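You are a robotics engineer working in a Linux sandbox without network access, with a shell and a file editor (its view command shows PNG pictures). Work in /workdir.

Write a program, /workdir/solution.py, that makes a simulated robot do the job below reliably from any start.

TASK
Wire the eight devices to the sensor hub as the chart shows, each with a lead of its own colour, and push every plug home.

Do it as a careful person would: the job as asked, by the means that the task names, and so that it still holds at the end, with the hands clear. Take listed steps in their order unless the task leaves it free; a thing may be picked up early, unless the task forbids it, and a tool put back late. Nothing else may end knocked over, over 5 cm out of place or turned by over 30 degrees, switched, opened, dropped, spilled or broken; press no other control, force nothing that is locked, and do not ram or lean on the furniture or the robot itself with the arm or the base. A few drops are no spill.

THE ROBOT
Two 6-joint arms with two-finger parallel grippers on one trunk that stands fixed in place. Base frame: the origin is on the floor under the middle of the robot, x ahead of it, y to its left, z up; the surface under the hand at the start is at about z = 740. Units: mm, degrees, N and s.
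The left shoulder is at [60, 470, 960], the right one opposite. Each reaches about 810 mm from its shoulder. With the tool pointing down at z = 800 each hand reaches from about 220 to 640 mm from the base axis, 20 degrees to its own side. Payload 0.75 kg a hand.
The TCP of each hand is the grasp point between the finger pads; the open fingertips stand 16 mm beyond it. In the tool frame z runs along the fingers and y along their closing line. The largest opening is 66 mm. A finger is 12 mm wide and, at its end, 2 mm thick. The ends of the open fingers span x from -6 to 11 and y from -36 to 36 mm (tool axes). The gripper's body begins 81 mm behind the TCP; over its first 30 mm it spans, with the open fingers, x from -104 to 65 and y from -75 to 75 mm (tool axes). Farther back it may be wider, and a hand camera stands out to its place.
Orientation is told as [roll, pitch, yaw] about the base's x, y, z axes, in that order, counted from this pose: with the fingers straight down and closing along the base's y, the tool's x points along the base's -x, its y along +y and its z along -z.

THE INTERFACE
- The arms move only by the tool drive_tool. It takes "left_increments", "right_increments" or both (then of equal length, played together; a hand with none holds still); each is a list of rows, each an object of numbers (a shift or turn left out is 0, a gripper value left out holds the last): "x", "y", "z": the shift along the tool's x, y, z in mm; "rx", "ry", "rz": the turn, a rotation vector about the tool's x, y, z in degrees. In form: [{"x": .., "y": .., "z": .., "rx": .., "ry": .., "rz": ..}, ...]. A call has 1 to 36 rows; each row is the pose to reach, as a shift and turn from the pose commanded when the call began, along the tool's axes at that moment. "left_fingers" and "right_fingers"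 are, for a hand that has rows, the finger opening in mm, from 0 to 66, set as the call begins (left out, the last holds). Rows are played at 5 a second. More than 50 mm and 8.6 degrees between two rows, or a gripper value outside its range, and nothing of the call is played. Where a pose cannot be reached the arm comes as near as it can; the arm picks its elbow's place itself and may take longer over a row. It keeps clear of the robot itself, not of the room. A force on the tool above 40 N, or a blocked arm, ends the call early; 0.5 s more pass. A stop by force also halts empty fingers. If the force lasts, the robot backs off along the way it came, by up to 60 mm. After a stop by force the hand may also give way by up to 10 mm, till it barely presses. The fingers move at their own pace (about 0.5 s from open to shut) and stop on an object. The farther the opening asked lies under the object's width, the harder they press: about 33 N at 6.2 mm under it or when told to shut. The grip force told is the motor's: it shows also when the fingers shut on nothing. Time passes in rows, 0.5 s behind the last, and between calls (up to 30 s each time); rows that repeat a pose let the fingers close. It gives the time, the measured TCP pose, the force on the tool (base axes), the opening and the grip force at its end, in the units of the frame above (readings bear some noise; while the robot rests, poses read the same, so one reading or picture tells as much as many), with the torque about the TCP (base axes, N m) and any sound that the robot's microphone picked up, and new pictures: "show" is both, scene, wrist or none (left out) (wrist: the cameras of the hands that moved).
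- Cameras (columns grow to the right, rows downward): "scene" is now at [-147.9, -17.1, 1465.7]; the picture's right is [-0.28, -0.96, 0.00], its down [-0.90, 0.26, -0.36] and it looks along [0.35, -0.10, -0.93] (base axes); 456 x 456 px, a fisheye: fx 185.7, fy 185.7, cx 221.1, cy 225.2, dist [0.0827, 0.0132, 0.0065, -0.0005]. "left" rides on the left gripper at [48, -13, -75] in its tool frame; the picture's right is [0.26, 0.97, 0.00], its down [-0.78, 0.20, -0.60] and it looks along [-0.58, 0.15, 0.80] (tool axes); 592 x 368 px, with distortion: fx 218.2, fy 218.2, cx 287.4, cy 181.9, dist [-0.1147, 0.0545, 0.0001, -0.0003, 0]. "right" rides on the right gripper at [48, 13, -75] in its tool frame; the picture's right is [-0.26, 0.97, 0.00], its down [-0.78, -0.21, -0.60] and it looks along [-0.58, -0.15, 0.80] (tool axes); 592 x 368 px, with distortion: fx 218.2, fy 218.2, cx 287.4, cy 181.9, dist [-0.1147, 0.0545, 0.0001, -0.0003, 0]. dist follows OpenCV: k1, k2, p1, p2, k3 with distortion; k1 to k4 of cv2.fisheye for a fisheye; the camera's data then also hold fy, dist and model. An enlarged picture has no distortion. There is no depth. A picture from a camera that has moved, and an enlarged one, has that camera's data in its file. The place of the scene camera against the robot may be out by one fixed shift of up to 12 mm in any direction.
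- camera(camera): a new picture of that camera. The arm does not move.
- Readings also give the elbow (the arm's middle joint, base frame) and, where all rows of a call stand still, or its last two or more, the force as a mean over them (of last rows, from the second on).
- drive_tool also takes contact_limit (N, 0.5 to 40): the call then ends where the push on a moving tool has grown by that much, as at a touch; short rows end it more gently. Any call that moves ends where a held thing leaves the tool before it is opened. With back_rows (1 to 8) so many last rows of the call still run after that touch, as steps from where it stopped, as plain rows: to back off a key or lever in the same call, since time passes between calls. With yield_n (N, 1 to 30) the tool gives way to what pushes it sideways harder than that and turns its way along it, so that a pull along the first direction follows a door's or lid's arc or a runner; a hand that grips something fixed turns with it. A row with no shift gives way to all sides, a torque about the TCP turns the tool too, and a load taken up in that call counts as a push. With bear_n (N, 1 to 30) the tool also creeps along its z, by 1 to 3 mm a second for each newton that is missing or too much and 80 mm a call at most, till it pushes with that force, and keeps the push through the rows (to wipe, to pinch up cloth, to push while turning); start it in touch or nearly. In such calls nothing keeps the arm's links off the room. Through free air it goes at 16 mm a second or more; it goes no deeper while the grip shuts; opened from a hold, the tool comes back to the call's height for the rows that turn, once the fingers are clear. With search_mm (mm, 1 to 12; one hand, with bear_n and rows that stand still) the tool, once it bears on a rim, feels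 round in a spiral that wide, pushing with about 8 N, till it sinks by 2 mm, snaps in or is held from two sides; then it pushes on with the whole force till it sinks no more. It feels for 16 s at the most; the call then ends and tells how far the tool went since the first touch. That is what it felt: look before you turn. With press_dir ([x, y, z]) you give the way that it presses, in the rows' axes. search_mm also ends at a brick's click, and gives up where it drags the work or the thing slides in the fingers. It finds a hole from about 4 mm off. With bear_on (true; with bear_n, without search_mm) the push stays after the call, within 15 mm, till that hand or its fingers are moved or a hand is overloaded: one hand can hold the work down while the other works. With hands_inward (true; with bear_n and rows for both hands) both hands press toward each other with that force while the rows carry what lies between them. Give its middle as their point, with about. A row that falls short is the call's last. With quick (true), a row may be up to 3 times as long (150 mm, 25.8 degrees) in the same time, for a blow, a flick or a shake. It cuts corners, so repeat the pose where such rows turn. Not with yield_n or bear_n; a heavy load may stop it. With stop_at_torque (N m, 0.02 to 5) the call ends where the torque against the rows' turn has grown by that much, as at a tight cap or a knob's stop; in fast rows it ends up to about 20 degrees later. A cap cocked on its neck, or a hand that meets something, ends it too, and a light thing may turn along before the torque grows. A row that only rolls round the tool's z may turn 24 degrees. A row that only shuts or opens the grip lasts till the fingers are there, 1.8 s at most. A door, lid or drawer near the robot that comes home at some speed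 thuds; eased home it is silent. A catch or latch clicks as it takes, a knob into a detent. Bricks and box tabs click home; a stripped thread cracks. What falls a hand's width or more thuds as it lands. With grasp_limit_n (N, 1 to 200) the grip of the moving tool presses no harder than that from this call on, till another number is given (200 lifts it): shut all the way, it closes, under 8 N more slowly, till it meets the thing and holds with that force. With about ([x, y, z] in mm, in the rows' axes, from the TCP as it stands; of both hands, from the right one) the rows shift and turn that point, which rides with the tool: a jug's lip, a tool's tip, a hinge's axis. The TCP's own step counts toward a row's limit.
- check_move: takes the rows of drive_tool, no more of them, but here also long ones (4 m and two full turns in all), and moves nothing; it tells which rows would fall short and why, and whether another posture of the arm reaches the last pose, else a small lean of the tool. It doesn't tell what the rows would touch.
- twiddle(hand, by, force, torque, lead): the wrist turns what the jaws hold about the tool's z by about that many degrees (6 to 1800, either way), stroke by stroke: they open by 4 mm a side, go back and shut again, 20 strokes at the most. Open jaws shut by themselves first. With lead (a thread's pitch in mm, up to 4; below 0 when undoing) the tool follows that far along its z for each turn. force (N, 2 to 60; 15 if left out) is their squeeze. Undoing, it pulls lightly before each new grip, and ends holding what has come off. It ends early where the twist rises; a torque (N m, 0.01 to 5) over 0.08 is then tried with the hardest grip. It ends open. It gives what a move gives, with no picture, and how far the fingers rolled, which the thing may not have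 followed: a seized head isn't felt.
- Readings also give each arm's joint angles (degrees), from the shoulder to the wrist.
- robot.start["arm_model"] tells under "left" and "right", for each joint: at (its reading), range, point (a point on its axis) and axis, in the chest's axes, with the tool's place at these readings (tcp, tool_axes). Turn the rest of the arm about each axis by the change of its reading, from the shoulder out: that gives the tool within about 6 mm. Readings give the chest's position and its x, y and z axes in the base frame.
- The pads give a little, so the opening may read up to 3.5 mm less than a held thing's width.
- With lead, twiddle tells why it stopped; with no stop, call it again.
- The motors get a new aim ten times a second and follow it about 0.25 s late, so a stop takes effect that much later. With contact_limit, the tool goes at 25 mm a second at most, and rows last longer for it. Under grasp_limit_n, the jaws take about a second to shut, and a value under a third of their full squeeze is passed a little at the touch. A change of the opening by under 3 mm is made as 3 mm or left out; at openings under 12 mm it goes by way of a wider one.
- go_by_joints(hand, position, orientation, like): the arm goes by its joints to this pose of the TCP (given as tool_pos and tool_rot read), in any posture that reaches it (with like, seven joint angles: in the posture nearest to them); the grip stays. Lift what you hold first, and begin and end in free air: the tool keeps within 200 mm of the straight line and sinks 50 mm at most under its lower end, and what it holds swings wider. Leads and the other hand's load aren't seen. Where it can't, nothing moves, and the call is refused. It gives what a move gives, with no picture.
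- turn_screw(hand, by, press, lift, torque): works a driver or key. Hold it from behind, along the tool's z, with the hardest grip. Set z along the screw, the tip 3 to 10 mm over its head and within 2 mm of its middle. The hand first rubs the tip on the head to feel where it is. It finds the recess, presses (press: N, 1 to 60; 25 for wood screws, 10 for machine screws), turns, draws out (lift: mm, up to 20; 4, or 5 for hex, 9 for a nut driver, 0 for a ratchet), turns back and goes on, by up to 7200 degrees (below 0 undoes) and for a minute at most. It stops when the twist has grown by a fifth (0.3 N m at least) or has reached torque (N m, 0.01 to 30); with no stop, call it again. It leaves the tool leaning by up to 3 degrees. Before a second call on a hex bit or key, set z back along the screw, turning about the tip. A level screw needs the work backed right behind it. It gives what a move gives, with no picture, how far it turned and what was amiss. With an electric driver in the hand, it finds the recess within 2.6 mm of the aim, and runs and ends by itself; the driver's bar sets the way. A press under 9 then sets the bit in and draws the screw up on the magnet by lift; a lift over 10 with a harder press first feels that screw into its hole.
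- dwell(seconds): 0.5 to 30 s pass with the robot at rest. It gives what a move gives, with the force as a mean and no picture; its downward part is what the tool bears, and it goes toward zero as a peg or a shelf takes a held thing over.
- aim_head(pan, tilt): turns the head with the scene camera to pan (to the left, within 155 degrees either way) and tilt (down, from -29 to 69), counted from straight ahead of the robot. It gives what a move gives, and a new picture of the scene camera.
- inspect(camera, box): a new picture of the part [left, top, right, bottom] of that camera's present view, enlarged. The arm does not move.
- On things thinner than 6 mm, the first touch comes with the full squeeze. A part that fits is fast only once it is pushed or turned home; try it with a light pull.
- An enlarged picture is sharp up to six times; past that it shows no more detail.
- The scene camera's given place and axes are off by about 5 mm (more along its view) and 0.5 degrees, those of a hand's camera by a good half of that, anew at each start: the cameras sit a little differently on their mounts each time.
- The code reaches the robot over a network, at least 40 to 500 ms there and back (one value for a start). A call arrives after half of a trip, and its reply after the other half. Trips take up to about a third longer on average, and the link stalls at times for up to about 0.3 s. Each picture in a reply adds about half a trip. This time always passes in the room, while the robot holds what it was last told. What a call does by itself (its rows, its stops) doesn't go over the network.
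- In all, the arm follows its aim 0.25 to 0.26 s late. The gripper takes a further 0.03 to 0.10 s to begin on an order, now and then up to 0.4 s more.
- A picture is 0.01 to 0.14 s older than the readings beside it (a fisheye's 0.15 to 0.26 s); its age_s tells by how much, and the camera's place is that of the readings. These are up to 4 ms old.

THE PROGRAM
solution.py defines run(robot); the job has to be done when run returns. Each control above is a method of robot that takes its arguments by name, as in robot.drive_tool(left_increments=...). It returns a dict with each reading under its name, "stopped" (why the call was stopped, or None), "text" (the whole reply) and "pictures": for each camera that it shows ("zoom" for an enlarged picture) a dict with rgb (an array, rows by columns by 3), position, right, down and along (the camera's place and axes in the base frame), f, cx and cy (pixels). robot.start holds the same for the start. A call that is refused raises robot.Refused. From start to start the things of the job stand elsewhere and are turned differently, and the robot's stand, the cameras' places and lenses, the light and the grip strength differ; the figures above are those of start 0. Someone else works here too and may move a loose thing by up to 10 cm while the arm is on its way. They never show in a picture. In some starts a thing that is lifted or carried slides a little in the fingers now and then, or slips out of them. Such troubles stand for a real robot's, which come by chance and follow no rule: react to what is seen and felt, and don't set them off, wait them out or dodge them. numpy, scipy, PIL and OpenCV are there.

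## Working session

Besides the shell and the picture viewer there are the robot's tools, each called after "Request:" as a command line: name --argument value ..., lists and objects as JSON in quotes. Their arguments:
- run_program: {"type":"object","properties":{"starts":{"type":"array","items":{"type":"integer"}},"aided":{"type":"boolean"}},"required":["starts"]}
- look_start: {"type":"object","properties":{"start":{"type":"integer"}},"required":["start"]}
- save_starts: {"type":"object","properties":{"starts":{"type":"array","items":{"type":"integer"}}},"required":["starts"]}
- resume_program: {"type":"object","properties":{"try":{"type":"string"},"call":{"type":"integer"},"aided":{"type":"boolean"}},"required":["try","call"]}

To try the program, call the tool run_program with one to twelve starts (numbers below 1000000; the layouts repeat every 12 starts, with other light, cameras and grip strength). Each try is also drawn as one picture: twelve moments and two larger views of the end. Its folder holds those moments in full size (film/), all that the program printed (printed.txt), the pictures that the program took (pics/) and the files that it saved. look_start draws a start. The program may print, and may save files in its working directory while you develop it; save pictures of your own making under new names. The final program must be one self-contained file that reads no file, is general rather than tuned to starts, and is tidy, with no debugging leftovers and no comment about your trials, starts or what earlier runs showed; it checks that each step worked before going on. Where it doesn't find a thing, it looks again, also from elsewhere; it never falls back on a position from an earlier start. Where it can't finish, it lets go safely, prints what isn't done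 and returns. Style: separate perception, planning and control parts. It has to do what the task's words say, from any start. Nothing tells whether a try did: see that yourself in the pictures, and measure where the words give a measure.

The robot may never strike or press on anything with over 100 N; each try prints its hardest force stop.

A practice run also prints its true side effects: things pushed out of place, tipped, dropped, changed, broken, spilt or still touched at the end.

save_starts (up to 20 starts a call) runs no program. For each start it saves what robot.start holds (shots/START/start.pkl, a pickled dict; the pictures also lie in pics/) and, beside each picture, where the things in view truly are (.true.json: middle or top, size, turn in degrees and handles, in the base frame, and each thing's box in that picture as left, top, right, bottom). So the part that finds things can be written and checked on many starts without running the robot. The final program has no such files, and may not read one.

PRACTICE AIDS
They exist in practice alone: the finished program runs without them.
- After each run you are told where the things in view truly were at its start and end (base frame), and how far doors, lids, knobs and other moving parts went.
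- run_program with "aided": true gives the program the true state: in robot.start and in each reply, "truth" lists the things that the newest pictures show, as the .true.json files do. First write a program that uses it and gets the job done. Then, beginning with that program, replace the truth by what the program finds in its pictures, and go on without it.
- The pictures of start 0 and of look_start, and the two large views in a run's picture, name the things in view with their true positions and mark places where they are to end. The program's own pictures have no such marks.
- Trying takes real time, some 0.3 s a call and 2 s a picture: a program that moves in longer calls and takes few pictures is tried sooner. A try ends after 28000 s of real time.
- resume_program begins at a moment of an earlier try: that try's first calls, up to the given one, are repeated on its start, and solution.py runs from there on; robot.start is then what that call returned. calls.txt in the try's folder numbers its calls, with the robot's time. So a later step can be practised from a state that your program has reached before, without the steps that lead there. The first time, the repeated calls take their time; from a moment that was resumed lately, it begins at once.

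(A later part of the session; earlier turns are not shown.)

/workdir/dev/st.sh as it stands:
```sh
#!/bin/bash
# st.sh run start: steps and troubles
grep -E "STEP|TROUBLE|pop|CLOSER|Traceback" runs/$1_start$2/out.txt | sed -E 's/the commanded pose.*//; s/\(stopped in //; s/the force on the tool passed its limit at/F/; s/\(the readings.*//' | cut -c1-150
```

```bash
cd /workdir; cat src/28_close.py; sed -n 1,60p src/20_rack.py; cat dev/mock2.py dev/lg.py; ls runs | tail -20; ls dev
```

```text
# ======================================================================================
# Perception: a plug or a socket at close range
# ======================================================================================

def bilinear(image, pixels):
    pixels = np.asarray(pixels, np.float32)
    values = cv2.remap(image, pixels.reshape(len(pixels), -1, 2), None, cv2.INTER_LINEAR)
    return values.reshape(pixels.shape[:-1] + image.shape[2:])


class Edges:
    """How strong an edge runs across a given direction anywhere in a picture, from 0 to 1."""

    def __init__(self, view, blur):
        image = cv2.GaussianBlur(np.log(view.rgb + np.float32(10)), (0, 0), blur)
        dv, du = (blur * slope for slope in np.gradient(image, axis=(0, 1)))
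        self.tensor = np.dstack([(du * du).mean(2), 2 * (du * dv).mean(2), (dv * dv).mean(2)])

    def across(self, pixels, normals):
        """For pixels of shape (points, trials, 2) and one normal for each point."""
        weights = np.c_[normals[:, 0] ** 2, normals.prod(1), normals[:, 1] ** 2]
        slope = np.sqrt(np.maximum((bilinear(self.tensor, pixels) * weights[:, None]).sum(-1), 0))
        return slope / (slope + 0.04)


class PlugContour:
    """The rims and flanks that a plug shows to a camera above and behind it."""
    RIMS = ((27.6, 4.5), (17.3, 7.5), (6.4, 7.3), (-16.4, 4.9), (-27.5, 3.0))
    FLANKS = ((22.5, 26.5), (8.0, 16.0), (-13.0, 5.0), (-26.5, -21.0))

    @classmethod
    def curves(cls, plug, eye):
        offset = eye - plug.centre
        offset = offset - plug.axis * (offset @ plug.axis)
        up = unit(offset)
        side = np.cross(plug.axis, up)

        def surface(along, radius, angle):
            return plug.at(along) + np.reshape(radius, (-1, 1)) * (np.outer(np.cos(angle), up) + np.outer(np.sin(angle), side))

        curves = [surface(along, radius, np.linspace(-1.15, 1.15, 16)) for along, radius in cls.RIMS]
        for ends, sign in itertools.product(cls.FLANKS, (-1, 1)):
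            along = np.linspace(*ends, 8)
            radius = plug_radius(along)
            curves.append(surface(along, radius, sign * np.arccos(radius / np.linalg.norm(offset))))
        return curves

    @classmethod
    def project(cls, plug, view):
        """Pixels along the contour and the normals there."""
        curves = [view.project(curve) for curve in cls.curves(plug, view.eye)]
        tangents = unit(np.vstack([np.gradient(curve, axis=0) for curve in curves]))
        return np.vstack(curves), tangents[:, ::-1] * (1, -1)


def nearest_edges(edges, pixels, normals, reach):
    """The offset of the best edge along each normal, and its strength."""
    offsets = np.linspace(-reach, reach, 41)
    strength = edges.across(pixels[:, None] + offsets[:, None] * normals[:, None], normals)
    tops = np.pad((strength[:, 1:-1] >= strength[:, :-2]) & (strength[:, 1:-1] > strength[:, 2:]), ((0, 0), (1, 1)))
    best = (strength * tops * np.exp(-(offsets / reach) ** 2)).argmax(1)
    index = np.arange(len(pixels))
    return offsets[best], (strength * tops)[index, best]


def fit_plug(view, guess, up, spread, reach):
    """Fits a plug's contour to an enlarged picture.

    The spread tells how far the guess may be out: along the plug, sideways and in the
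    direction up (mm), then in yaw and pitch (degrees). The score is the share of the
    contour that was found.
    """
    side = unit(np.cross(up, guess.axis))
    frame = np.array([guess.axis, side, np.cross(guess.axis, side)])
    spread = np.array(spread, float)
    scale = view.focal[0] / np.linalg.norm(guess.centre - view.eye)

    def varied(values):
        return Plug(guess.centre + values[:3] @ frame, unit(np.r_[1, np.tan(np.radians(values[3:]))] @ frame))

    def settle(values):
        for window in (1.2, 0.8, 0.5, 0.35):
            pixels, normals = PlugContour.project(varied(values), view)
            offsets, strength = nearest_edges(fine, pixels, normals, window * scale)
            targets = pixels + offsets[:, None] * normals

            def errors(trial):
                return ((PlugContour.project(varied(trial), view)[0] - targets) * normals).sum(1) / scale

            slopes = np.array([errors(values + 0.1 * d) - errors(values) for d in np.eye(5)]).T / 0.1
            misses, step = errors(values), np.zeros(5)
            for _ in range(6):
                weights = strength / (1 + ((misses + slopes @ step) / (0.3 * window)) ** 2) / 0.3 ** 2
                normal = slopes.T @ (slopes * weights[:, None]) + np.diag(spread ** -2)
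                step = -np.linalg.solve(normal, slopes.T @ (weights * misses) + values / spread ** 2)
            values = values + step
        pixels, normals = PlugContour.project(varied(values), view)
        offsets, strength = nearest_edges(fine, pixels, normals, 0.5 * scale)
        plug = varied(values)
        plug.score = float(np.mean(np.minimum(strength / 0.3, 1) * np.exp(-(offsets / (0.3 * scale)) ** 2)))
        return plug.score - 0.004 * ((values / spread) ** 2).sum(), plug

    coarse, fine = Edges(view, 0.35 * scale), Edges(view, max(0.11 * scale, 1.0))
    shifts = np.array(list(itertools.product(np.arange(-reach, reach + 0.1, 0.5), repeat=2)))
    starts = []
    for angles in itertools.product(*(np.arange(-2 * s // 3 + 1, 2 * s // 3 + 1) * 3.0 for s in spread[3:])):
        values = np.r_[0, 0, 0, angles]
        pixels, normals = PlugContour.project(varied(values), view)
        slopes = np.array([PlugContour.project(varied(values + d), view)[0] - pixels for d in np.eye(5)[:2]])
        scores = coarse.across(pixels[:, None] + np.einsum('sk,kpc->psc', shifts, slopes), normals).mean(0)
        starts.append((scores.max(), np.r_[shifts[scores.argmax()], 0, angles]))
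    starts.sort(key=lambda start: -start[0])
    return max((settle(values) for _, values in starts[:3]), key=lambda result: result[0])[1]


def looks_like(view, plug, colour):
    """Whether a lying plug's body has this colour and is brighter than the table beside it."""
    body, *sides = (bilinear(view.rgb, view.project(plug.at(np.arange(-24.0, 4)) + offset))
                    for offset in (2 * Z, 13 * direction(plug.heading + 90), 13 * direction(plug.heading - 90)))
    names = [colour_name(sample) for sample in body]
    return names.count(colour) > len(names) / 3 and np.median(body.max(1)) > 1.15 * min(np.median(s.max(1)) for s in sides)


def find_hole(view, y, plug):
    """Sideways and upward offset of a socket's hole from where it is expected, or None.

    The held plug may hide a part of it.
    """
    step, reach = 0.15, 4.5
    size, shift = int((reach + HOLE_RADIUS) / step) + 2, int(reach / step)
    grid = Grid.upright(y, SOCKET_Z, size * step, size * step, step)
    points = grid.points()
    image = cv2.GaussianBlur(np.log(view.sample(points)[0].max(2) + np.float32(10)), (0, 0), 1.3)
    sight = unit(points - view.eye)
    hidden = np.zeros(grid.shape, bool)
    for along in np.arange(5.0, PLUG_HALF - 1, 2.0):
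        hidden |= np.linalg.norm(np.cross(sight, plug.at(along) - view.eye), axis=2) < plug_radius(along)
    slopes = np.array(np.gradient(image)) * ~hidden
    votes, angles = 0.0, np.radians(np.arange(0, 360, 6))
    for outward in np.c_[np.cos(angles), np.sin(angles)]:
        slope = np.tensordot(outward, slopes, 1)
        centre = size + outward[::-1] * HOLE_RADIUS / step
        votes += cv2.getRectSubPix((np.maximum(slope, 0) / (np.abs(slope) + 0.05)).astype(np.float32),
                                   (2 * shift + 1,) * 2, tuple(centre)) / len(angles)
    i, j, score = peak(votes)
    return (grid.point(i + size - shift, j + size - shift) - socket_point(y))[1:] if score > 0.18 else None


# ======================================================================================
# Perception: the rack and the chart
# ======================================================================================

def socket_point(y):
    return np.array([0.0, y, SOCKET_Z])


def find_hub(view):
    """Rough pose of the rack in the base frame, from the row of white rings on the hub."""
    step = 1.5
    grid = Grid.level(560, 0, 180, 420, step, TABLE_Z + SOCKET_Z)
    radii = np.hypot(*np.mgrid[-9:10, -9:10]) * step
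    ring = ndimage.gaussian_filter(((radii > HOLE_RADIUS) & (radii < RING_RADIUS)).astype(np.float32), 0.7)
    rings = cv2.matchTemplate(np.pad(tone(view.sample(grid.points())[0]), 9, 'edge'), ring, cv2.TM_CCOEFF_NORMED)
    rings = ndimage.maximum_filter(rings, 3) + 0.1 * rings
    best = (0.0, None)
    for heading in np.arange(-15.0, 15.1, 1.0):
        along = direction(heading + 90)[:2] / step
        row = np.array([np.roll(rings, np.round(y * along).astype(int), (0, 1)) for y in PORT_Y])
        i, j, score = peak((row.mean(0) + row.min(0)) / 2)
        if score > best[0]:
            best = (score, pose(grid.point(i, j) - SOCKET_Z * Z, turn(heading * Z)))
    return best[1] if best[0] > 0.45 else None


def find_holes(view, reach):
    """(point, pixel) of each empty socket that shows within reach of where it is expected."""
    step, size = 0.25, 36
    radii = np.hypot(*np.mgrid[-size:size + 1, -size:size + 1]) * step
    disc = np.clip(2 * (radii - HOLE_RADIUS) + 0.5, 0, 1).astype(np.float32)
    found = []
    for y in DEVICE_Y + PORT_Y:
        grid = Grid.upright(y, SOCKET_Z, size * step + reach, size * step + reach, step)
        image, inside = view.sample(grid.points())
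        if inside.all():
            i, j, score = peak(cv2.matchTemplate(image.max(2).astype(np.float32), disc, cv2.TM_CCOEFF_NORMED))
            if score > 0.7:
                found.append((socket_point(y), view.project(grid.point(i + size, j + size))))
    return found


def fit_head(views, rough):
    """The transform that takes the head camera's views into the rack frame, fitted to the sockets."""
    start = inverse(rough)
    eye = pose(apply(start, views[0].eye))

    def frame(values):
        return eye @ small_pose(values) @ inverse(eye) @ start

    values = np.zeros(6)
    for reach in (9, 9, 4):
        holes = [(view, *hole) for view in views for hole in find_holes(view.moved(frame(values)), reach)]
        if len(holes) < 8:
            return None

        def errors(trial):
            misses = [view.moved(frame(trial)).project(point) - pixel for view, point, pixel in holes]
            return np.r_[np.ravel(misses) / 0.2, trial / (40, 40, 40, 0.4, 0.4, 3)]

exec(open('dev/mock.py').read().split("if __name__")[0])
from scipy.interpolate import CubicHermiteSpline
class FakeTable:
    def __init__(s,leads):
        s.eye=np.array([-650,20,740.]); pts=[]; s.empty_sockets=set(); s.plugs={}
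        for l in leads:
            a,b=l.plugs; A,B=a.at(-27.5),b.at(-27.5)
            for m in np.arange(100,1500,10):
                c=CubicHermiteSpline([0,1],[A,B],[-a.axis*m,b.axis*m])(np.linspace(0,1,300)); L=np.r_[0,np.cumsum(np.linalg.norm(np.diff(c,axis=0),axis=1))]
                if L[-1]>408: break
            t=np.arange(4,L[-1]-2,4.); c=np.c_[[np.interp(t,L,c[:,k]) for k in range(3)]].T
            c[:,2]=np.maximum(np.interp(t,[0,170],[a.centre[2],3]),np.interp(L[-1]-t,[0,170],[b.centre[2],3])); l.cable=s.at_height(c)
            pts+=[l.cable+d for d in (0,1.5*Y,-1.5*Y,2*X)]
            for p in l.loose(): pts+=[p.at(np.arange(-20,20,1.5))+direction(p.heading+90)*d for d in(-7,-3,0,3,7)]
        s.things=np.vstack(pts); s.things=s.things[s.things[:,0]<-14]
    at_height=TableMap.at_height
sol.fit_plug=lambda v,g,*a:Plug(g.centre,g.axis,.8); sol.find_hole=lambda *a:np.zeros(2); sol.looks_like=lambda *a:True
Arm.look=lambda s,*a:None
Head.table=lambda s:FakeTable(job.leads); Job.prepare=lambda s:None; Job.find_leads=lambda s:s.survey(); Job.look_closer=lambda s,y:print('CLOSER',y)
w=Job.perform
def perform(s,st):
    g=st.grip; R.minb=99; R.maxj=0; y=st.plug.centre[1]; w(s,st)
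    print('%s %s%d/%d/%d h%.0f c%.0f b%.0f'%('W%d'%st.socket if st.place is None else 'S%d>%d,%d@%d'%(y,*st.place.centre[:2],g.overhang),g.arm.side[0].upper(),g.lean,abs(g.roll),abs(g.socket_roll),g.hazard,g.cost,R.minb),end='; ')
Job.perform=perform
for n in range(int(sys.argv[1]),int(sys.argv[2])):
    R,job,base=make(n); job.planner.leads=job.leads; t=time.time(); print('\nlayout',n); job.work(); job.report(); print(R.rows,R.calls,'%.0fs'%(time.time()-t))
import pickle,sys,numpy as np
exec(open('/tmp/sol.py').read())
np.set_printoptions(suppress=True,linewidth=200,precision=2)
def load(d):
    out=[]
    with open(d+'/data.pkl','rb') as f:
        while True:
            try: out.append(pickle.load(f))
            except EOFError: break
    return out
def reading(r,side): return pose(r[side+'_tool_pos'],Rotation.from_euler('xyz',r[side+'_tool_rot'],degrees=True).as_matrix()@FINGERS_DOWN)
def unpv(d):
    v=View.__new__(View); v.__dict__.update(d); v.rgb=cv2.imdecode(d['rgb'],1); return v
def aims(L):
    st=L['start']; aim={s:reading(st,s) for s in('left','right')}
    for n,(name,k,r) in enumerate(L['log'],1):
        if name=='go_by_joints': aim[k['hand']]=pose(k['position'],FINGERS_DOWN)
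        if name=='drive_tool':
            s='left' if 'left_increments' in k else 'right'
            row=k[s+'_increments'][-1]; aim[s]=aim[s]@small_pose(np.array([row.get(c,0) for c in('x','y','z','rx','ry','rz')]))
            yield n,s,aim[s],r,k
            if r['stopped']: aim[s]=reading(r,s)
015_start14
015_start15
015_start16
016_start17
017_start18
017_start19
017_start20
017_start21
017_start22
017_start23
017_start24
017_start25
018_start26
018_start27
018_start28
018_start29
018_start30
018_start31
018_start32
018_start33
a1.py
a10.py
a2.py
a3.py
a4.py
a5.py
a6.py
a7.py
a8.py
a9.py
b1.py
b2.py
b3.py
b4.py
b5.py
b6.py
b7.py
base.py
c1.py
c2.py
c3.py
c4.py
c5.py
cam.py
ctl.py
d1.py
d2.py
d3.py
d4.py
draw.py
e1.py
e2.py
kin.py
lg.py
mk.sh
mock.py
mock2.py
mont.py
rec.py
show.py
src_v1
st.sh
t1.py
t2.py
t3.py
t4.py
t5.py
t6.py
t7.py
t8.py
t9.py
v1.py
```

```bash
cd /workdir; cat dev/b4.py dev/mock.py; for s in 26 30; do echo == $s; bash dev/st.sh 018 $s; done
```

```text
exec(open('dev/lg.py').read())
import sys
def topview(views,step=1.25):
    g=Grid.level(-135,0,165,480,step,PLUG_RADIUS); f=Grid(g.point(-.25,-.25),g.down/2,g.right/2,2*np.array(g.shape))
    im=cv2.resize(mosaic(views,f)[0],g.shape[::-1],interpolation=cv2.INTER_AREA)
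    return g,np.clip(255*(im/min(255,np.percentile(im,99.7)))**0.8,0,255).astype(np.uint8)[...,::-1].copy()
if __name__=='__main__':
    E=[e for e in load(sys.argv[1]) if e['tag']=='table']
    ims=[]
    for k in map(int,sys.argv[2].split(',')):
        if k>=len(E): continue
        g,im=topview([unpv(v) for v in E[k]['views']]); cv2.putText(im,'%d call %d'%(k,E[k]['n']),(5,255),0,.5,(0,255,0)); ims.append(im)
    if len(ims)%2: ims.append(ims[0]*0)
    cv2.imwrite('/tmp/m.png',np.vstack([np.hstack(ims[i:i+2]) for i in range(0,len(ims),2)])); print(len(E))
import sys,pickle,time,os; sys.path.insert(0,'/tmp')
import sol; from sol import *
np.set_printoptions(suppress=True,linewidth=200,precision=1)
def layouts():
    if not os.path.exists('/tmp/layouts.pkl'):
        out=[]
        for s in range(12):
            L=pickle.load(open(f'runs/004_start{s}/log.pkl','rb'))
            V=[View(r['pictures']['zoom']) for r in L if 'zoom' in r['pictures']]
            H=fit_head(V[1:3],find_hub(V[0])); V=[v.moved(H) for v in V]; T=TableMap(V)
            h=Head(None); h.frame=H
            out.append((h.base(),[(l.colour,[(p.centre,p.axis) for p in l.plugs],l.cable) for c in T.plugs for l in LeadFinder(T,c).discover(4)]))
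        pickle.dump(out,open('/tmp/layouts.pkl','wb'))
    return pickle.load(open('/tmp/layouts.pkl','rb'))
class Mock:
    Refused=KeyError
    def __init__(s):
        s.start=pickle.load(open('shots/0/start.pkl','rb')); s.r={k:v for k,v in s.start.items() if k!='pictures'}; s.a={h:Arm(s,h) for h in('left','right')}; s.rows=0; s.calls=0; s.minb=99; s.maxj=0
    def put(s,h,T):
        a=s.a[h]; q=a.kinematics.solve(T,a.joints); assert q is not None; s.maxj=max(s.maxj,np.abs(q-a.joints).max()); a.joints=q; a.aim=T; s.minb=min(s.minb,q[4])
        s.r[h+'_tool_pos']=T[:3,3]; s.r[h+'_tool_rot']=Rotation.from_matrix(T[:3,:3]@FINGERS_DOWN).as_euler('xyz',degrees=True); s.r[h+'_joint angles']=np.insert(q,2,0)
    def drive_tool(s,**k):
        s.calls+=1
        for h in s.a:
            A=s.a[h].aim; last=A; assert len(k.get(h+'_increments',[0]))>0
            for w in k.get(h+'_increments',[]):
                T=A@small_pose([w[c] for c in('x','y','z','rx','ry','rz')]); d=difference(T,last); assert np.linalg.norm(d[:3])<50 and np.linalg.norm(d[3:])<8.6; last=T; s.put(h,T); s.rows+=1
            if h+'_fingers' in k: s.r[h+'_gripper_width']=max(k[h+'_fingers'],13.5)
        return dict(s.r,stopped=None,text='snap')
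    def go_by_joints(s,**k): return dict(s.r,stopped=None,text='')
LINKS=[Link(d,PORT_Y[p-1],{'Y':'yellow','G':'grey'}[c]) for d,p,c in zip(DEVICE_Y,(2,4,5,1,3,8,6,7),'YGYGGYGY')]
def make(n):
    base,L=layouts()[n]; R=Mock(); job=Job(R)
    for a in job.arms: a.park(); a.calibration=Calibration(a.kinematics,base,a.calibration.given_mount); a.motors.SAG=a.motors.FRICTION=a.motors.LOADED_FRICTION=np.zeros(6); a.motors.STIFFNESS=np.full(6,1e3)
    job.links=LINKS; job.leads=[Lead(c,[Plug(*p) for p in ps],cable=cb) for c,ps,cb in L]; assign_links(job.leads,LINKS); return R,job,base
if __name__=='__main__':
    sol.fit_plug=lambda v,g,*a:Plug(g.centre,g.axis,.8); sol.find_hole=lambda *a:np.zeros(2)
    class FV:
        rgb=None
        def project(s,p): return p
    Arm.look=lambda s,*a:FV(); sol.bilinear=lambda *a:None; Job.survey=lambda s:None
    w=Job.wire
    def wire(s,lead,plug,socket,g):
        sol.colour_name=lambda c:lead.colour; R.minb=99; R.maxj=0; w(s,lead,plug,socket,g); print('%d%s%d/%d/%d c%.0f b%.0f j%.0f'%(socket,g.arm.side[0].upper(),g.lean,abs(g.roll),abs(g.socket_roll),g.cost,R.minb,R.maxj),end='; ')
    Job.wire=wire
    for n in range(12):
        R,job,base=make(n); print('\nlayout',n,base[:3,3],turn_vector(base[:3,:3])[2].round(1)); job.work()
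        print('\n  left over',[(l.link.device,p.centre,round(p.heading)) for l in job.leads for p in l.loose()],R.rows,R.calls)
== 26
48 65s STEP 1 left (-70,390,7 h10 s0.88) -> (-90,412,7 h18 s1.00) spot 0 lean 18 roll 0/0 hazard 0.0 cost 0.1
64 90s STEP 1 left (-66,348,7 h9 s0.86) -> (-90,376,7 h21 s1.00) spot 0 lean 18 roll 0/0 hazard 0.0 cost 0.1
80 115s STEP 2 left (-150,299,7 h30 s0.88) -> (-90,340,7 h30 s1.00) spot 0 lean 10 roll 0/0 hazard 0.0 cost 0.0
96 140s STEP 2 left (-100,158,7 h-22 s0.76) -> (-90,304,7 h17 s1.00) spot 0 lean 10 roll 0/0 hazard 0.0 cost 0.0
112 166s STEP 2 left (-60,296,7 h11 s0.60) -> (-90,344,7 h18 s1.00) spot 11 lean 26 roll 0/0 hazard 1.2 cost 3.0
128 192s STEP 7 right (-150,-304,7 h22 s0.80) -> (-130,-344,7 h9 s1.00) spot 0 lean 10 roll 0/0 hazard 0.0 cost 0.0
144 218s STEP 8 right (-96,-384,7 h12 s0.84) -> (-100,-412,7 h1 s1.00) spot 0 lean 10 roll 0/0 hazard 0.0 cost 0.0
160 243s STEP 7 right (-164,-260,7 h29 s0.74) -> (-120,-304,7 h15 s1.00) spot 0 lean 10 roll 0/0 hazard 0.0 cost 0.0
176 268s STEP 7 right (-116,-330,7 h19 s0.75) -> (-110,-344,7 h11 s1.00) spot 0 lean 10 roll 0/0 hazard 1.8 cost 1.9
192 292s STEP 3 left (-158,119,7 h-51 s0.80) -> (-90,272,7 h-3 s1.00) spot -43 lean 10 roll 0/0 hazard 0.0 cost 2.2
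208 319s STEP 3 left (-170,108,7 h-52 s0.82) -> (-110,236,7 h-7 s1.00) spot 0 lean 10 roll 0/0 hazard 0.0 cost 0.0
224 346s STEP 6 right (-122,-202,7 h-1 s0.81) -> (-90,-272,7 h-21 s1.00) spot 0 lean 10 roll 0/0 hazard 0.0 cost 0.0
240 371s STEP 4 left (-74,130,7 h31 s0.85) -> 195.0 spot 0 lean 25 roll 0/0 hazard 0.0 cost 0.0
264 408s STEP 4 left (-32,104,7 h-10 s0.69) -> 126.0 spot 0 lean 28 roll 0/0 hazard 0.0 cost 0.2
287 445s STEP 5 right (-105,-79,7 h22 s0.81) -> -195.0 spot 0 lean 25 roll 0/0 hazard 0.0 cost 0.0
309 479s STEP 5 right (-111,-34,7 h42 s0.79) -> 54.0 spot 0 lean 25 roll 0/35 hazard 0.0 cost 2.6
334 519s STEP 6 right (-78,-250,7 h-18 s0.83) -> (-90,-236,7 h-16 s1.00) spot -44 lean 10 roll 0/0 hazard 0.0 cost 2.2
350 545s STEP 6 right (-86,-235,7 h-11 s0.84) -> -126.0 spot 0 lean 25 roll 0/0 hazard 0.0 cost 0.0
373 580s STEP 6 right (-75,-290,7 h-30 s0.89) -> -265.0 spot 0 lean 25 roll 0/0 hazard 0.1 cost 0.1
396 616s STEP 3 left (-108,234,7 h-2 s0.81) -> -18.0 spot 0 lean 28 roll 0/-35 hazard 0.0 cost 3.6
421 656s STEP 3 left (-72,276,7 h49 s0.82) -> 265.0 spot 0 lean 25 roll 0/0 hazard 0.0 cost 0.0
444 691s STEP 7 right (-116,-308,7 h2 s0.81) -> -54.0 spot 0 lean 16 roll 0/16 hazard 0.0 cost 1.4
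467 728s STEP 7 right (-68,-361,7 h-50 s0.84) -> -335.0 spot 0 lean 25 roll 0/0 hazard 0.0 cost 0.0
548 836s STEP 2 left (-129,338,7 h70 s0.68) -> 18.0 spot 0 lean 28 roll 0/-29 hazard 3.9 cost 5.8
552 848s TROUBLE the fingers landed on something
559 855s STEP 2 left (-129,338,7 h70 s0.68) -> 18.0 spot 0 lean 28 roll 0/-29 hazard 5.8 cost 7.7
581 893s STEP 2 left (-102,317,7 h71 s0.81) -> 335.0 spot 0 lean 25 roll 0/0 hazard 0.0 cost 0.0
604 929s STEP 1 left (-90,382,7 h20 s0.79) -> (-100,368,7 h14 s1.00) spot -44 lean 10 roll 0/0 hazard 0.0 cost 2.2
620 954s STEP 1 left (-96,365,7 h11 s0.82) -> 90.0 spot 0 lean 28 roll 0/-8 hazard 0.0 cost 0.4
642 988s STEP 1 left (-70,389,7 h61 s0.85) -> 405.0 spot 0 lean 25 roll 0/0 hazard 0.0 cost 0.0
664 1021s STEP 8 right (-184,-426,7 h-101 s0.85) -> -90.0 spot 0 lean 25 roll 0/0 hazard 0.0 cost 0.0
687 1059s STEP 8 right (-116,-138,7 h9 s0.56) -> (-130,-412,7 h-35 s1.00) spot -91 lean 10 roll 0/0 hazard 0.0 cost 3.2
695 1078s    ! ['heard: pop'] None
700 1084s    ! ['heard: pop'] None
703 1084s STEP 8 right (-117,-306,7 h-89 s0.68) -> (-80,-436,7 h-35 s1.00) spot -91 lean 10 roll 0/0 hazard 0.0 cost 3.2
719 1111s STEP 6 right (-138,-284,7 h41 s0.76) -> (-90,-236,7 h35 s1.00) spot -22 lean 10 roll 0/0 hazard 0.0 cost 1.6
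735 1135s STEP 6 right (-88,-238,7 h12 s0.81) -> -126.0 spot 0 lean 22 roll 0/0 hazard 0.0 cost 0.4
759 1170s STEP 6 right (-110,-350,7 h-40 s0.77) -> (-80,-256,7 h-19 s1.00) spot -44 lean 10 roll 0/0 hazard 0.3 cost 2.5
775 1194s STEP 6 right (-81,-254,7 h-20 s0.91) -> -265.0 spot 0 lean 25 roll 0/0 hazard 0.0 cost 0.0
798 1227s STEP 8 right (-98,-412,7 h-100 s0.85) -> -405.0 spot 0 lean 22 roll 0/0 hazard 0.0 cost 0.1
845 1294s TROUBLE a plug has turned in the fingers
855 1308s STEP 8 right (-94,-415,7 h-81 s0.82) -> -405.0 spot 0 lean 22 roll 0/0 hazard 2.3 cost 2.3
== 30
48 76s STEP 1 left (-124,386,7 h-11 s0.86) -> (-120,412,7 h-5 s1.00) spot 0 lean 10 roll 0/0 hazard 0.0 cost 0.0
64 104s STEP 1 left (-120,350,7 h-11 s0.87) -> (-110,376,7 h-4 s1.00) spot 0 lean 10 roll 0/0 hazard 0.0 cost 0.0
80 132s STEP 8 right (-92,-344,7 h-29 s0.82) -> (-120,-412,7 h-35 s1.00) spot 0 lean 10 roll 0/0 hazard 0.0 cost 0.0
96 161s STEP 8 right (-44,-314,7 h-20 s0.88) -> (-100,-376,7 h-35 s1.00) spot 0 lean 26 roll 0/0 hazard 0.0 cost 0.8
112 190s STEP 2 left (-144,296,7 h9 s0.82) -> (-120,340,7 h19 s1.00) spot 0 lean 10 roll 0/0 hazard 0.0 cost 0.0
128 218s STEP 2 left (-114,269,7 h1 s0.81) -> (-110,304,7 h10 s1.00) spot 0 lean 10 roll 0/0 hazard 0.0 cost 0.0
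144 247s STEP 7 right (-177,-253,7 h-30 s0.86) -> (-90,-340,7 h-35 s1.00) spot 0 lean 10 roll 0/0 hazard 0.0 cost 0.0
160 276s STEP 7 right (-78,-178,7 h10 s0.77) -> (-90,-304,7 h-23 s1.00) spot -43 lean 10 roll 0/0 hazard 0.0 cost 2.2
176 306s STEP 7 right (-68,-272,7 h-9 s0.74) -> (-90,-340,7 h-22 s1.00) spot 0 lean 18 roll 0/0 hazard 0.0 cost 0.1
192 335s STEP 3 left (-81,210,7 h8 s0.82) -> (-100,272,7 h22 s1.00) spot 0 lean 10 roll 0/0 hazard 0.0 cost 0.0
208 365s STEP 1 left (-111,374,7 h0 s0.86) -> (-110,392,7 h5 s1.00) spot 0 lean 10 roll 0/0 hazard 0.0 cost 0.0
224 393s STEP 3 left (-76,216,7 h20 s0.86) -> (-90,236,7 h26 s1.00) spot 0 lean 10 roll 0/0 hazard 0.0 cost 0.0
240 422s STEP 6 right (-82,-157,7 h-9 s0.81) -> (-130,-272,7 h-35 s1.00) spot 0 lean 10 roll 0/0 hazard 0.0 cost 0.0
256 453s STEP 6 right (-70,-114,7 h0 s0.89) -> (-120,-236,7 h-35 s1.00) spot 0 lean 10 roll 0/0 hazard 0.0 cost 0.0
272 483s STEP 4 left (-140,59,7 h-31 s0.74) -> (-80,200,7 h7 s1.00) spot -44 lean 10 roll 0/0 hazard 0.0 cost 2.2
288 514s STEP 3 left (-105,106,7 h-50 s0.86) -> (-100,272,7 h12 s1.00) spot 0 lean 10 roll 0/0 hazard 0.0 cost 0.0
304 546s STEP 4 left (-135,53,7 h-51 s0.84) -> 126.0 spot 0 lean 25 roll 0/-8 hazard 0.0 cost 0.1
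327 587s STEP 4 left (-56,234,7 h30 s0.87) -> 195.0 spot 0 lean 25 roll 0/0 hazard 0.0 cost 0.0
351 629s STEP 5 right (-68,-20,7 h11 s0.79) -> -195.0 spot 0 lean 25 roll 0/0 hazard 0.0 cost 0.0
376 674s STEP 5 right (-62,23,7 h50 s0.77) -> 54.0 spot 0 lean 25 roll 0/35 hazard 0.0 cost 2.4
399 716s STEP 6 right (-110,-242,7 h-31 s0.90) -> -126.0 spot 0 lean 25 roll 0/0 hazard 1.5 cost 1.5
422 756s STEP 6 right (-52,-282,7 h-39 s0.89) -> -265.0 spot 0 lean 25 roll 0/0 hazard 0.0 cost 0.0
444 795s STEP 3 left (-68,263,7 h59 s0.72) -> -18.0 spot 0 lean 28 roll 0/-35 hazard 4.0 cost 8.9
472 845s STEP 3 left (-54,226,7 h70 s0.86) -> (-90,272,7 h16 s1.00) spot 11 lean 0 roll 0/0 hazard 0.0 cost 1.7
476 858s TROUBLE the fingers landed on something
483 866s STEP 3 left (-54,226,7 h70 s0.86) -> (-90,272,7 h16 s1.00) spot 11 lean 0 roll 0/0 hazard 2.0 cost 3.7
487 878s TROUBLE the fingers landed on something
494 886s STEP 3 left (-54,226,7 h70 s0.86) -> (-90,272,7 h16 s1.00) spot 0 lean 0 roll -8/0 hazard 2.2 cost 4.6
510 917s STEP 3 left (-45,170,7 h-1 s0.77) -> (-90,272,7 h35 s1.00) spot -71 lean 10 roll 0/0 hazard 0.0 cost 2.8
526 948s STEP 3 left (-74,276,7 h39 s0.82) -> 265.0 spot 0 lean 25 roll 0/0 hazard 0.0 cost 0.0
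549 989s STEP 7 right (-86,-343,7 h-29 s0.77) -> -54.0 spot 0 lean 25 roll 0/8 hazard 2.5 cost 2.7
572 1030s STEP 7 right (-162,-253,7 h-90 s0.68) -> (-110,-340,7 h-35 s1.00) spot 11 lean 0 roll 0/0 hazard 0.0 cost 1.7
588 1060s STEP 7 right (-106,-331,7 h-72 s0.77) -> -335.0 spot 0 lean 25 roll 0/0 hazard 0.0 cost 0.0
611 1102s STEP 2 left (-106,302,7 h10 s0.84) -> 18.0 spot 0 lean 25 roll 0/-35 hazard 0.0 cost 2.4
632 1141s STEP 2 left (-110,312,7 h71 s0.83) -> 335.0 spot 0 lean 25 roll 0/0 hazard 0.0 cost 0.0
655 1181s STEP 8 right (-100,-385,7 h-39 s0.89) -> -90.0 spot 0 lean 25 roll 0/0 hazard 0.8 cost 0.8
677 1219s STEP 8 right (-99,-392,7 h-69 s0.87) -> -405.0 spot 0 lean 22 roll 0/0 hazard 0.0 cost 0.1
701 1259s STEP 1 left (-111,394,7 h8 s0.82) -> 90.0 spot 0 lean 28 roll 0/-16 hazard 0.0 cost 1.1
725 1301s STEP 1 left (-135,377,7 h72 s0.81) -> 405.0 spot 0 lean 25 roll 0/0 hazard 0.0 cost 0.0
```

```bash
cd /workdir; python dev/b4.py runs/018_start30 0,6,12,18 2>&1 | tail -3
```

```text
38
```

View /tmp/m.png

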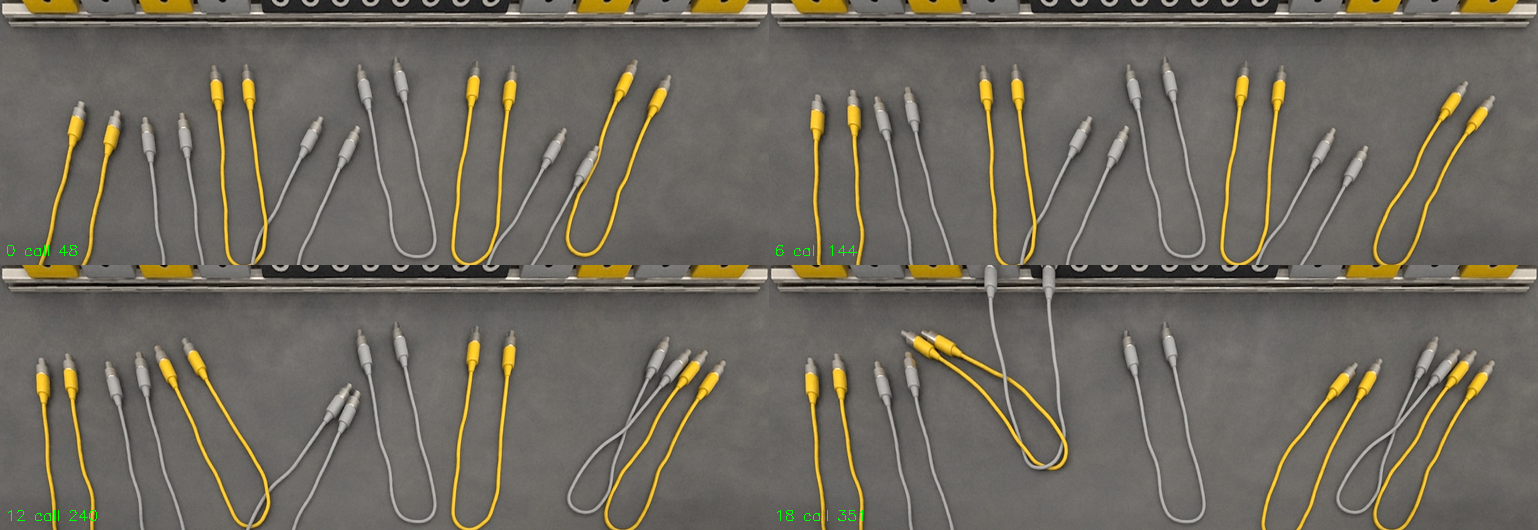

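```bash
cd /workdir; cat dev/d4.py | head -40; cat dev/d3.py | head -30; python dev/d3.py 018 26 28 | cut -c1-220 | head -70
```

```text
exec(open('dev/lg.py').read())
import re
def box(x0,x1,y0,y1,z0,z1,st=7): return np.array(list(itertools.product(*(np.linspace(a,b,int((b-a)/st)+2) for a,b in((x0,x1),(y0,y1),(z0,z1))))))
PARTS=dict(housing=box(-35,35,-75,75,-111,-81),front=box(-104,-35,-21,21,-111,-81),back=box(35,65,-21,21,-111,-81),fingers=HAND_POINTS[:-4])
def pen(p):
    # depth inside (positive) of low rack and tall rack
    inside=np.abs(p[:,1])<440
    low=np.minimum(p[:,0]-0,100-p[:,2]); dy=np.abs(p[:,1,None]-np.array(DEVICE_Y)).min(1)
    tall=np.minimum(np.minimum(p[:,0]-12,155-p[:,2]),18-dy)
    return low[inside].max(initial=-99),tall.max()
out=[]
for s in range(26,34):
    d=f'runs/018_start{s}'
    L=[e for e in load(d) if e['tag']=='log'][0]; st=L['start']
    txt=open(d+'/out.txt').read().split('\n')
    vals=[np.array([float(x) for x in re.findall(r'-?\d+\.\d*',l.split('] [')[1])]) for l in txt if 'calibrated' in l]
    E=load(d)
    C={}
    for sd,v in zip(('left','right'),vals):
        k=Kinematics(st['arm_model'][sd],pose(st['chest position'],np.transpose(st['chest axes'])))
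        C[sd]=c=Calibration(k,np.eye(4),np.eye(4)); c._set(v)
    # base from a logged move
    for sd in C:
        cur=None
        for l in txt:
            m=re.search(r'STEP \d (\w+)',l)
            if m: cur=m[1]
            if cur==sd and ' move ' in l:
                n=int(l.split()[0]); r=L['log'][n-1][2]; v=[float(x) for x in re.findall(r'-?\d+\.\d*',l)][:6]
                q=np.array(r[sd+'_joint angles'])[C[sd].kinematics.used]
                C[sd].samples=getattr(C[sd],'samples',[])+[(C[sd].tool(q)[:3,3],np.array(v[:3])-v[3:])]
        a,b=map(np.array,zip(*C[sd].samples)); R=Rotation.align_vectors(b-b.mean(0),a-a.mean(0))[0].as_matrix()
        C[sd].fix=pose(b.mean(0)-R@a.mean(0),R)
    for n,sd,aim,r,k in aims(L):
        q=np.array(r[sd+'_joint angles'])[C[sd].kinematics.used]; T=C[sd].fix@C[sd].tool(q)
        if T[2,3]>140 or T[0,3]<-140: continue
        P={nm:pen(apply(T,p)) for nm,p in PARTS.items()}
        out.append((s,n,sd,T,P,np.array(r[sd+'_ft_force']),r['stopped']))
pickle.dump(out,open('/tmp/poses.pkl','wb'))
for s,n,sd,T,P,F,stp in out:
exec(open('dev/lg.py').read())
import re
run=sys.argv[1]
for s in sys.argv[2:]:
    d=f'runs/{run}_start{s}'
    L=[e for e in load(d) if e['tag']=='log'][0]; st=L['start']
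    K={sd:Kinematics(st['arm_model'][sd],pose(st['chest position'],np.transpose(st['chest axes']))) for sd in('left','right')}
    txt=open(d+'/out.txt').read().split('\n')
    print('== start',s); line=''; sock=None
    for l in txt:
        m=re.search(r'STEP (\d) (\w+) .* -> (\S+).* lean (\d+) roll (\S+)',l)
        if m: side,sock,info=m[2],m[3],m[4]+' '+m[5]
        if ' hole ' in l or 'STEP' in l:
            if line: print(line)
            line=''
        if ' press ' in l:
            n=int(l.split()[0]); r=L['log'][n-1][2]; k=K[side]
            q=np.array(r[side+'_joint angles'])[k.used]; tool,pts,ax=k.chain(q)
            F=np.array(r[side+'_ft_force']); M=np.array(r[side+'_moment'])
            tau=[(M+np.cross(tool[:3,3]-p,F)/1000)@a for p,a in zip(pts,ax)]
            tip=tool[:3,3]+(36,0,-13)
            lev=np.cross(tip-pts[4],X)@ax[4]/1000
            cmd=float(l.split('press')[1].split()[0]); x=float(re.findall(r'-?\d+\.\d*',l.split('tip')[1])[0])
            if not line: line='%4d %s %6s %-9s'%(n,side[0],sock,info)
            if cmd>9: line+=' | %4.1f %2.0f/%2.0f'%(x,-tau[4]/lev,-F[0])+(' SNAP' if 'snap' in r['text'] else '')
    if line: print(line)
== start 26
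 252 l  195.0 25 0/0    |  7.3 18/17 |  8.3 25/23 | 11.2 26/24 | 12.7 35/33 SNAP
 276 l  126.0 28 0/0    |  7.2 34/25 |  8.5 20/18 | 12.0 33/28 SNAP
 299 r -195.0 25 0/0    |  8.6 30/26 | 12.0 23/20 SNAP
 322 r   54.0 25 0/35   |  6.8 24/22 |  7.7 29/27 |  8.1 32/26 | 11.9 29/22 SNAP
 362 r -126.0 25 0/0    |  8.5 19/16 |  9.0 25/22 | 13.0 27/24 SNAP
 385 r -265.0 25 0/0    |  7.8 21/20 |  9.0 27/28 | 12.6 20/20 SNAP
 409 l  -18.0 28 0/-35  |  7.6 23/24 |  8.1 31/28 |  8.5 34/29 | 12.1 30/23 SNAP
 433 l  265.0 25 0/0    |  7.4 20/19 |  8.7 27/27 | 12.7 24/24 SNAP
 457 r  -54.0 16 0/16   |  7.6 31/28 | 12.0 33/30 SNAP
 480 r -335.0 25 0/0    |  7.7 16/15 |  8.1 24/25 |  8.5 25/27 |  8.8 29/31 |  9.0 32/34 |  9.3 30/31
 492 r -335.0 25 0/0    | 10.7 22/25 | 10.7 25/26 | 11.0 30/31 | 11.1 28/27 | 11.2 28/27 | 11.3 29/27
 505 r -335.0 25 0/0    |  9.3 17/20 | 10.3 25/27 | 10.5 26/27 | 10.7 30/33 | 11.0 28/30 | 12.2 29/27
 517 r -335.0 25 0/0    | 10.1 22/23 | 10.4 27/29 | 10.5 28/31 | 10.6 31/33 | 10.7 29/28 | 10.9 32/35
 530 r -335.0 25 0/0   
 536 r -335.0 25 0/0    |  8.5 14/15 |  9.5 21/20 | 10.3 23/24 | 13.8 17/18 SNAP
 571 l   18.0 28 0/-29  |  7.9 31/29 | 11.8 29/27 SNAP
 593 l  335.0 25 0/0    |  7.5 21/23 |  9.9 20/19 | 12.8 24/26 SNAP
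 632 l   90.0 28 0/-8   |  7.3 25/20 | 12.0 25/23 SNAP
 654 l  405.0 25 0/0    |  8.1 20/24 | 11.4 21/21 SNAP
 676 r  -90.0 25 0/0    |  7.3 30/22 |  8.8 30/24 | 12.6 32/27 SNAP
 748 r -126.0 22 0/0    |  7.0 27/23 |  8.3 32/28 | 12.3 31/27 SNAP
 787 r -265.0 25 0/0    |  7.7 18/18 |  8.9 23/24 | 12.6 23/20 SNAP
 811 r -405.0 22 0/0    |  8.3 17/19 |  9.0 23/27 |  9.3 24/27 |  9.5 27/30 |  9.9 28/30 | 10.3 31/33
 824 r -405.0 22 0/0    |  8.7 16/18 |  9.3 22/26 |  9.9 25/27 | 10.2 28/31 | 10.5 28/31 | 10.7 29/32
 836 r -405.0 22 0/0    |  7.1 18/17 |  8.2 19/21 |  8.7 23/25 |  9.6 22/22 | 10.0 26/27 | 10.2 30/35
 867 r -405.0 22 0/0    |  5.9 17/16 |  7.2 20/22 |  7.6 22/21 |  7.9 27/29 |  8.4 28/27 |  8.9 31/32
 879 r -405.0 22 0/0    |  8.7 18/21 | 10.2 22/24 | 10.7 24/28 | 12.0 24/24 | 14.0 28/28 SNAP
== start 28
 327 l  195.0 25 0/0    |  8.6 33/26 | 12.8 27/22 SNAP
 350 l  126.0 25 0/0    |  7.7 35/23 | 12.5 32/25 SNAP
 372 r -195.0 25 0/0    |  6.9 21/20 |  8.1 29/27 | 12.1 23/24 SNAP
 396 r   54.0 28 0/35   |  6.3 25/23 |  7.6 30/27 | 11.4 30/22 SNAP
 420 r -126.0 25 0/0    |  8.3 35/28 | 12.3 26/23 SNAP
 443 r -265.0 25 0/0    |  8.0 25/26 | 10.7 24/22 SNAP
 481 l  -18.0 28 0/-35  |  8.0 30/25 | 11.8 30/22 SNAP
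 503 l  265.0 25 0/0    |  7.4 25/21 |  8.3 29/25 | 12.0 23/21 SNAP
 527 r  -54.0 25 0/8    |  6.5 28/22 |  7.8 35/28 | 11.7 30/28 SNAP
 550 r -335.0 25 0/0    |  7.0 18/20 |  8.1 20/20 | 10.3 23/21 | 12.8 26/29 SNAP
 574 r  -90.0 25 0/0    |  7.9 30/24 |  8.4 39/30 | 12.4 27/26 SNAP
 597 r -405.0 22 0/0    |  7.1 18/16 |  8.7 25/27 | 12.1 25/22 SNAP
 620 l   90.0 28 0/-8   |  7.5 26/19 | 12.4 28/21 SNAP
 643 l  405.0 25 0/0    |  6.6 18/17 |  7.5 22/22 |  8.2 25/26 | 11.0 24/24 | 12.8 27/28 SNAP
```

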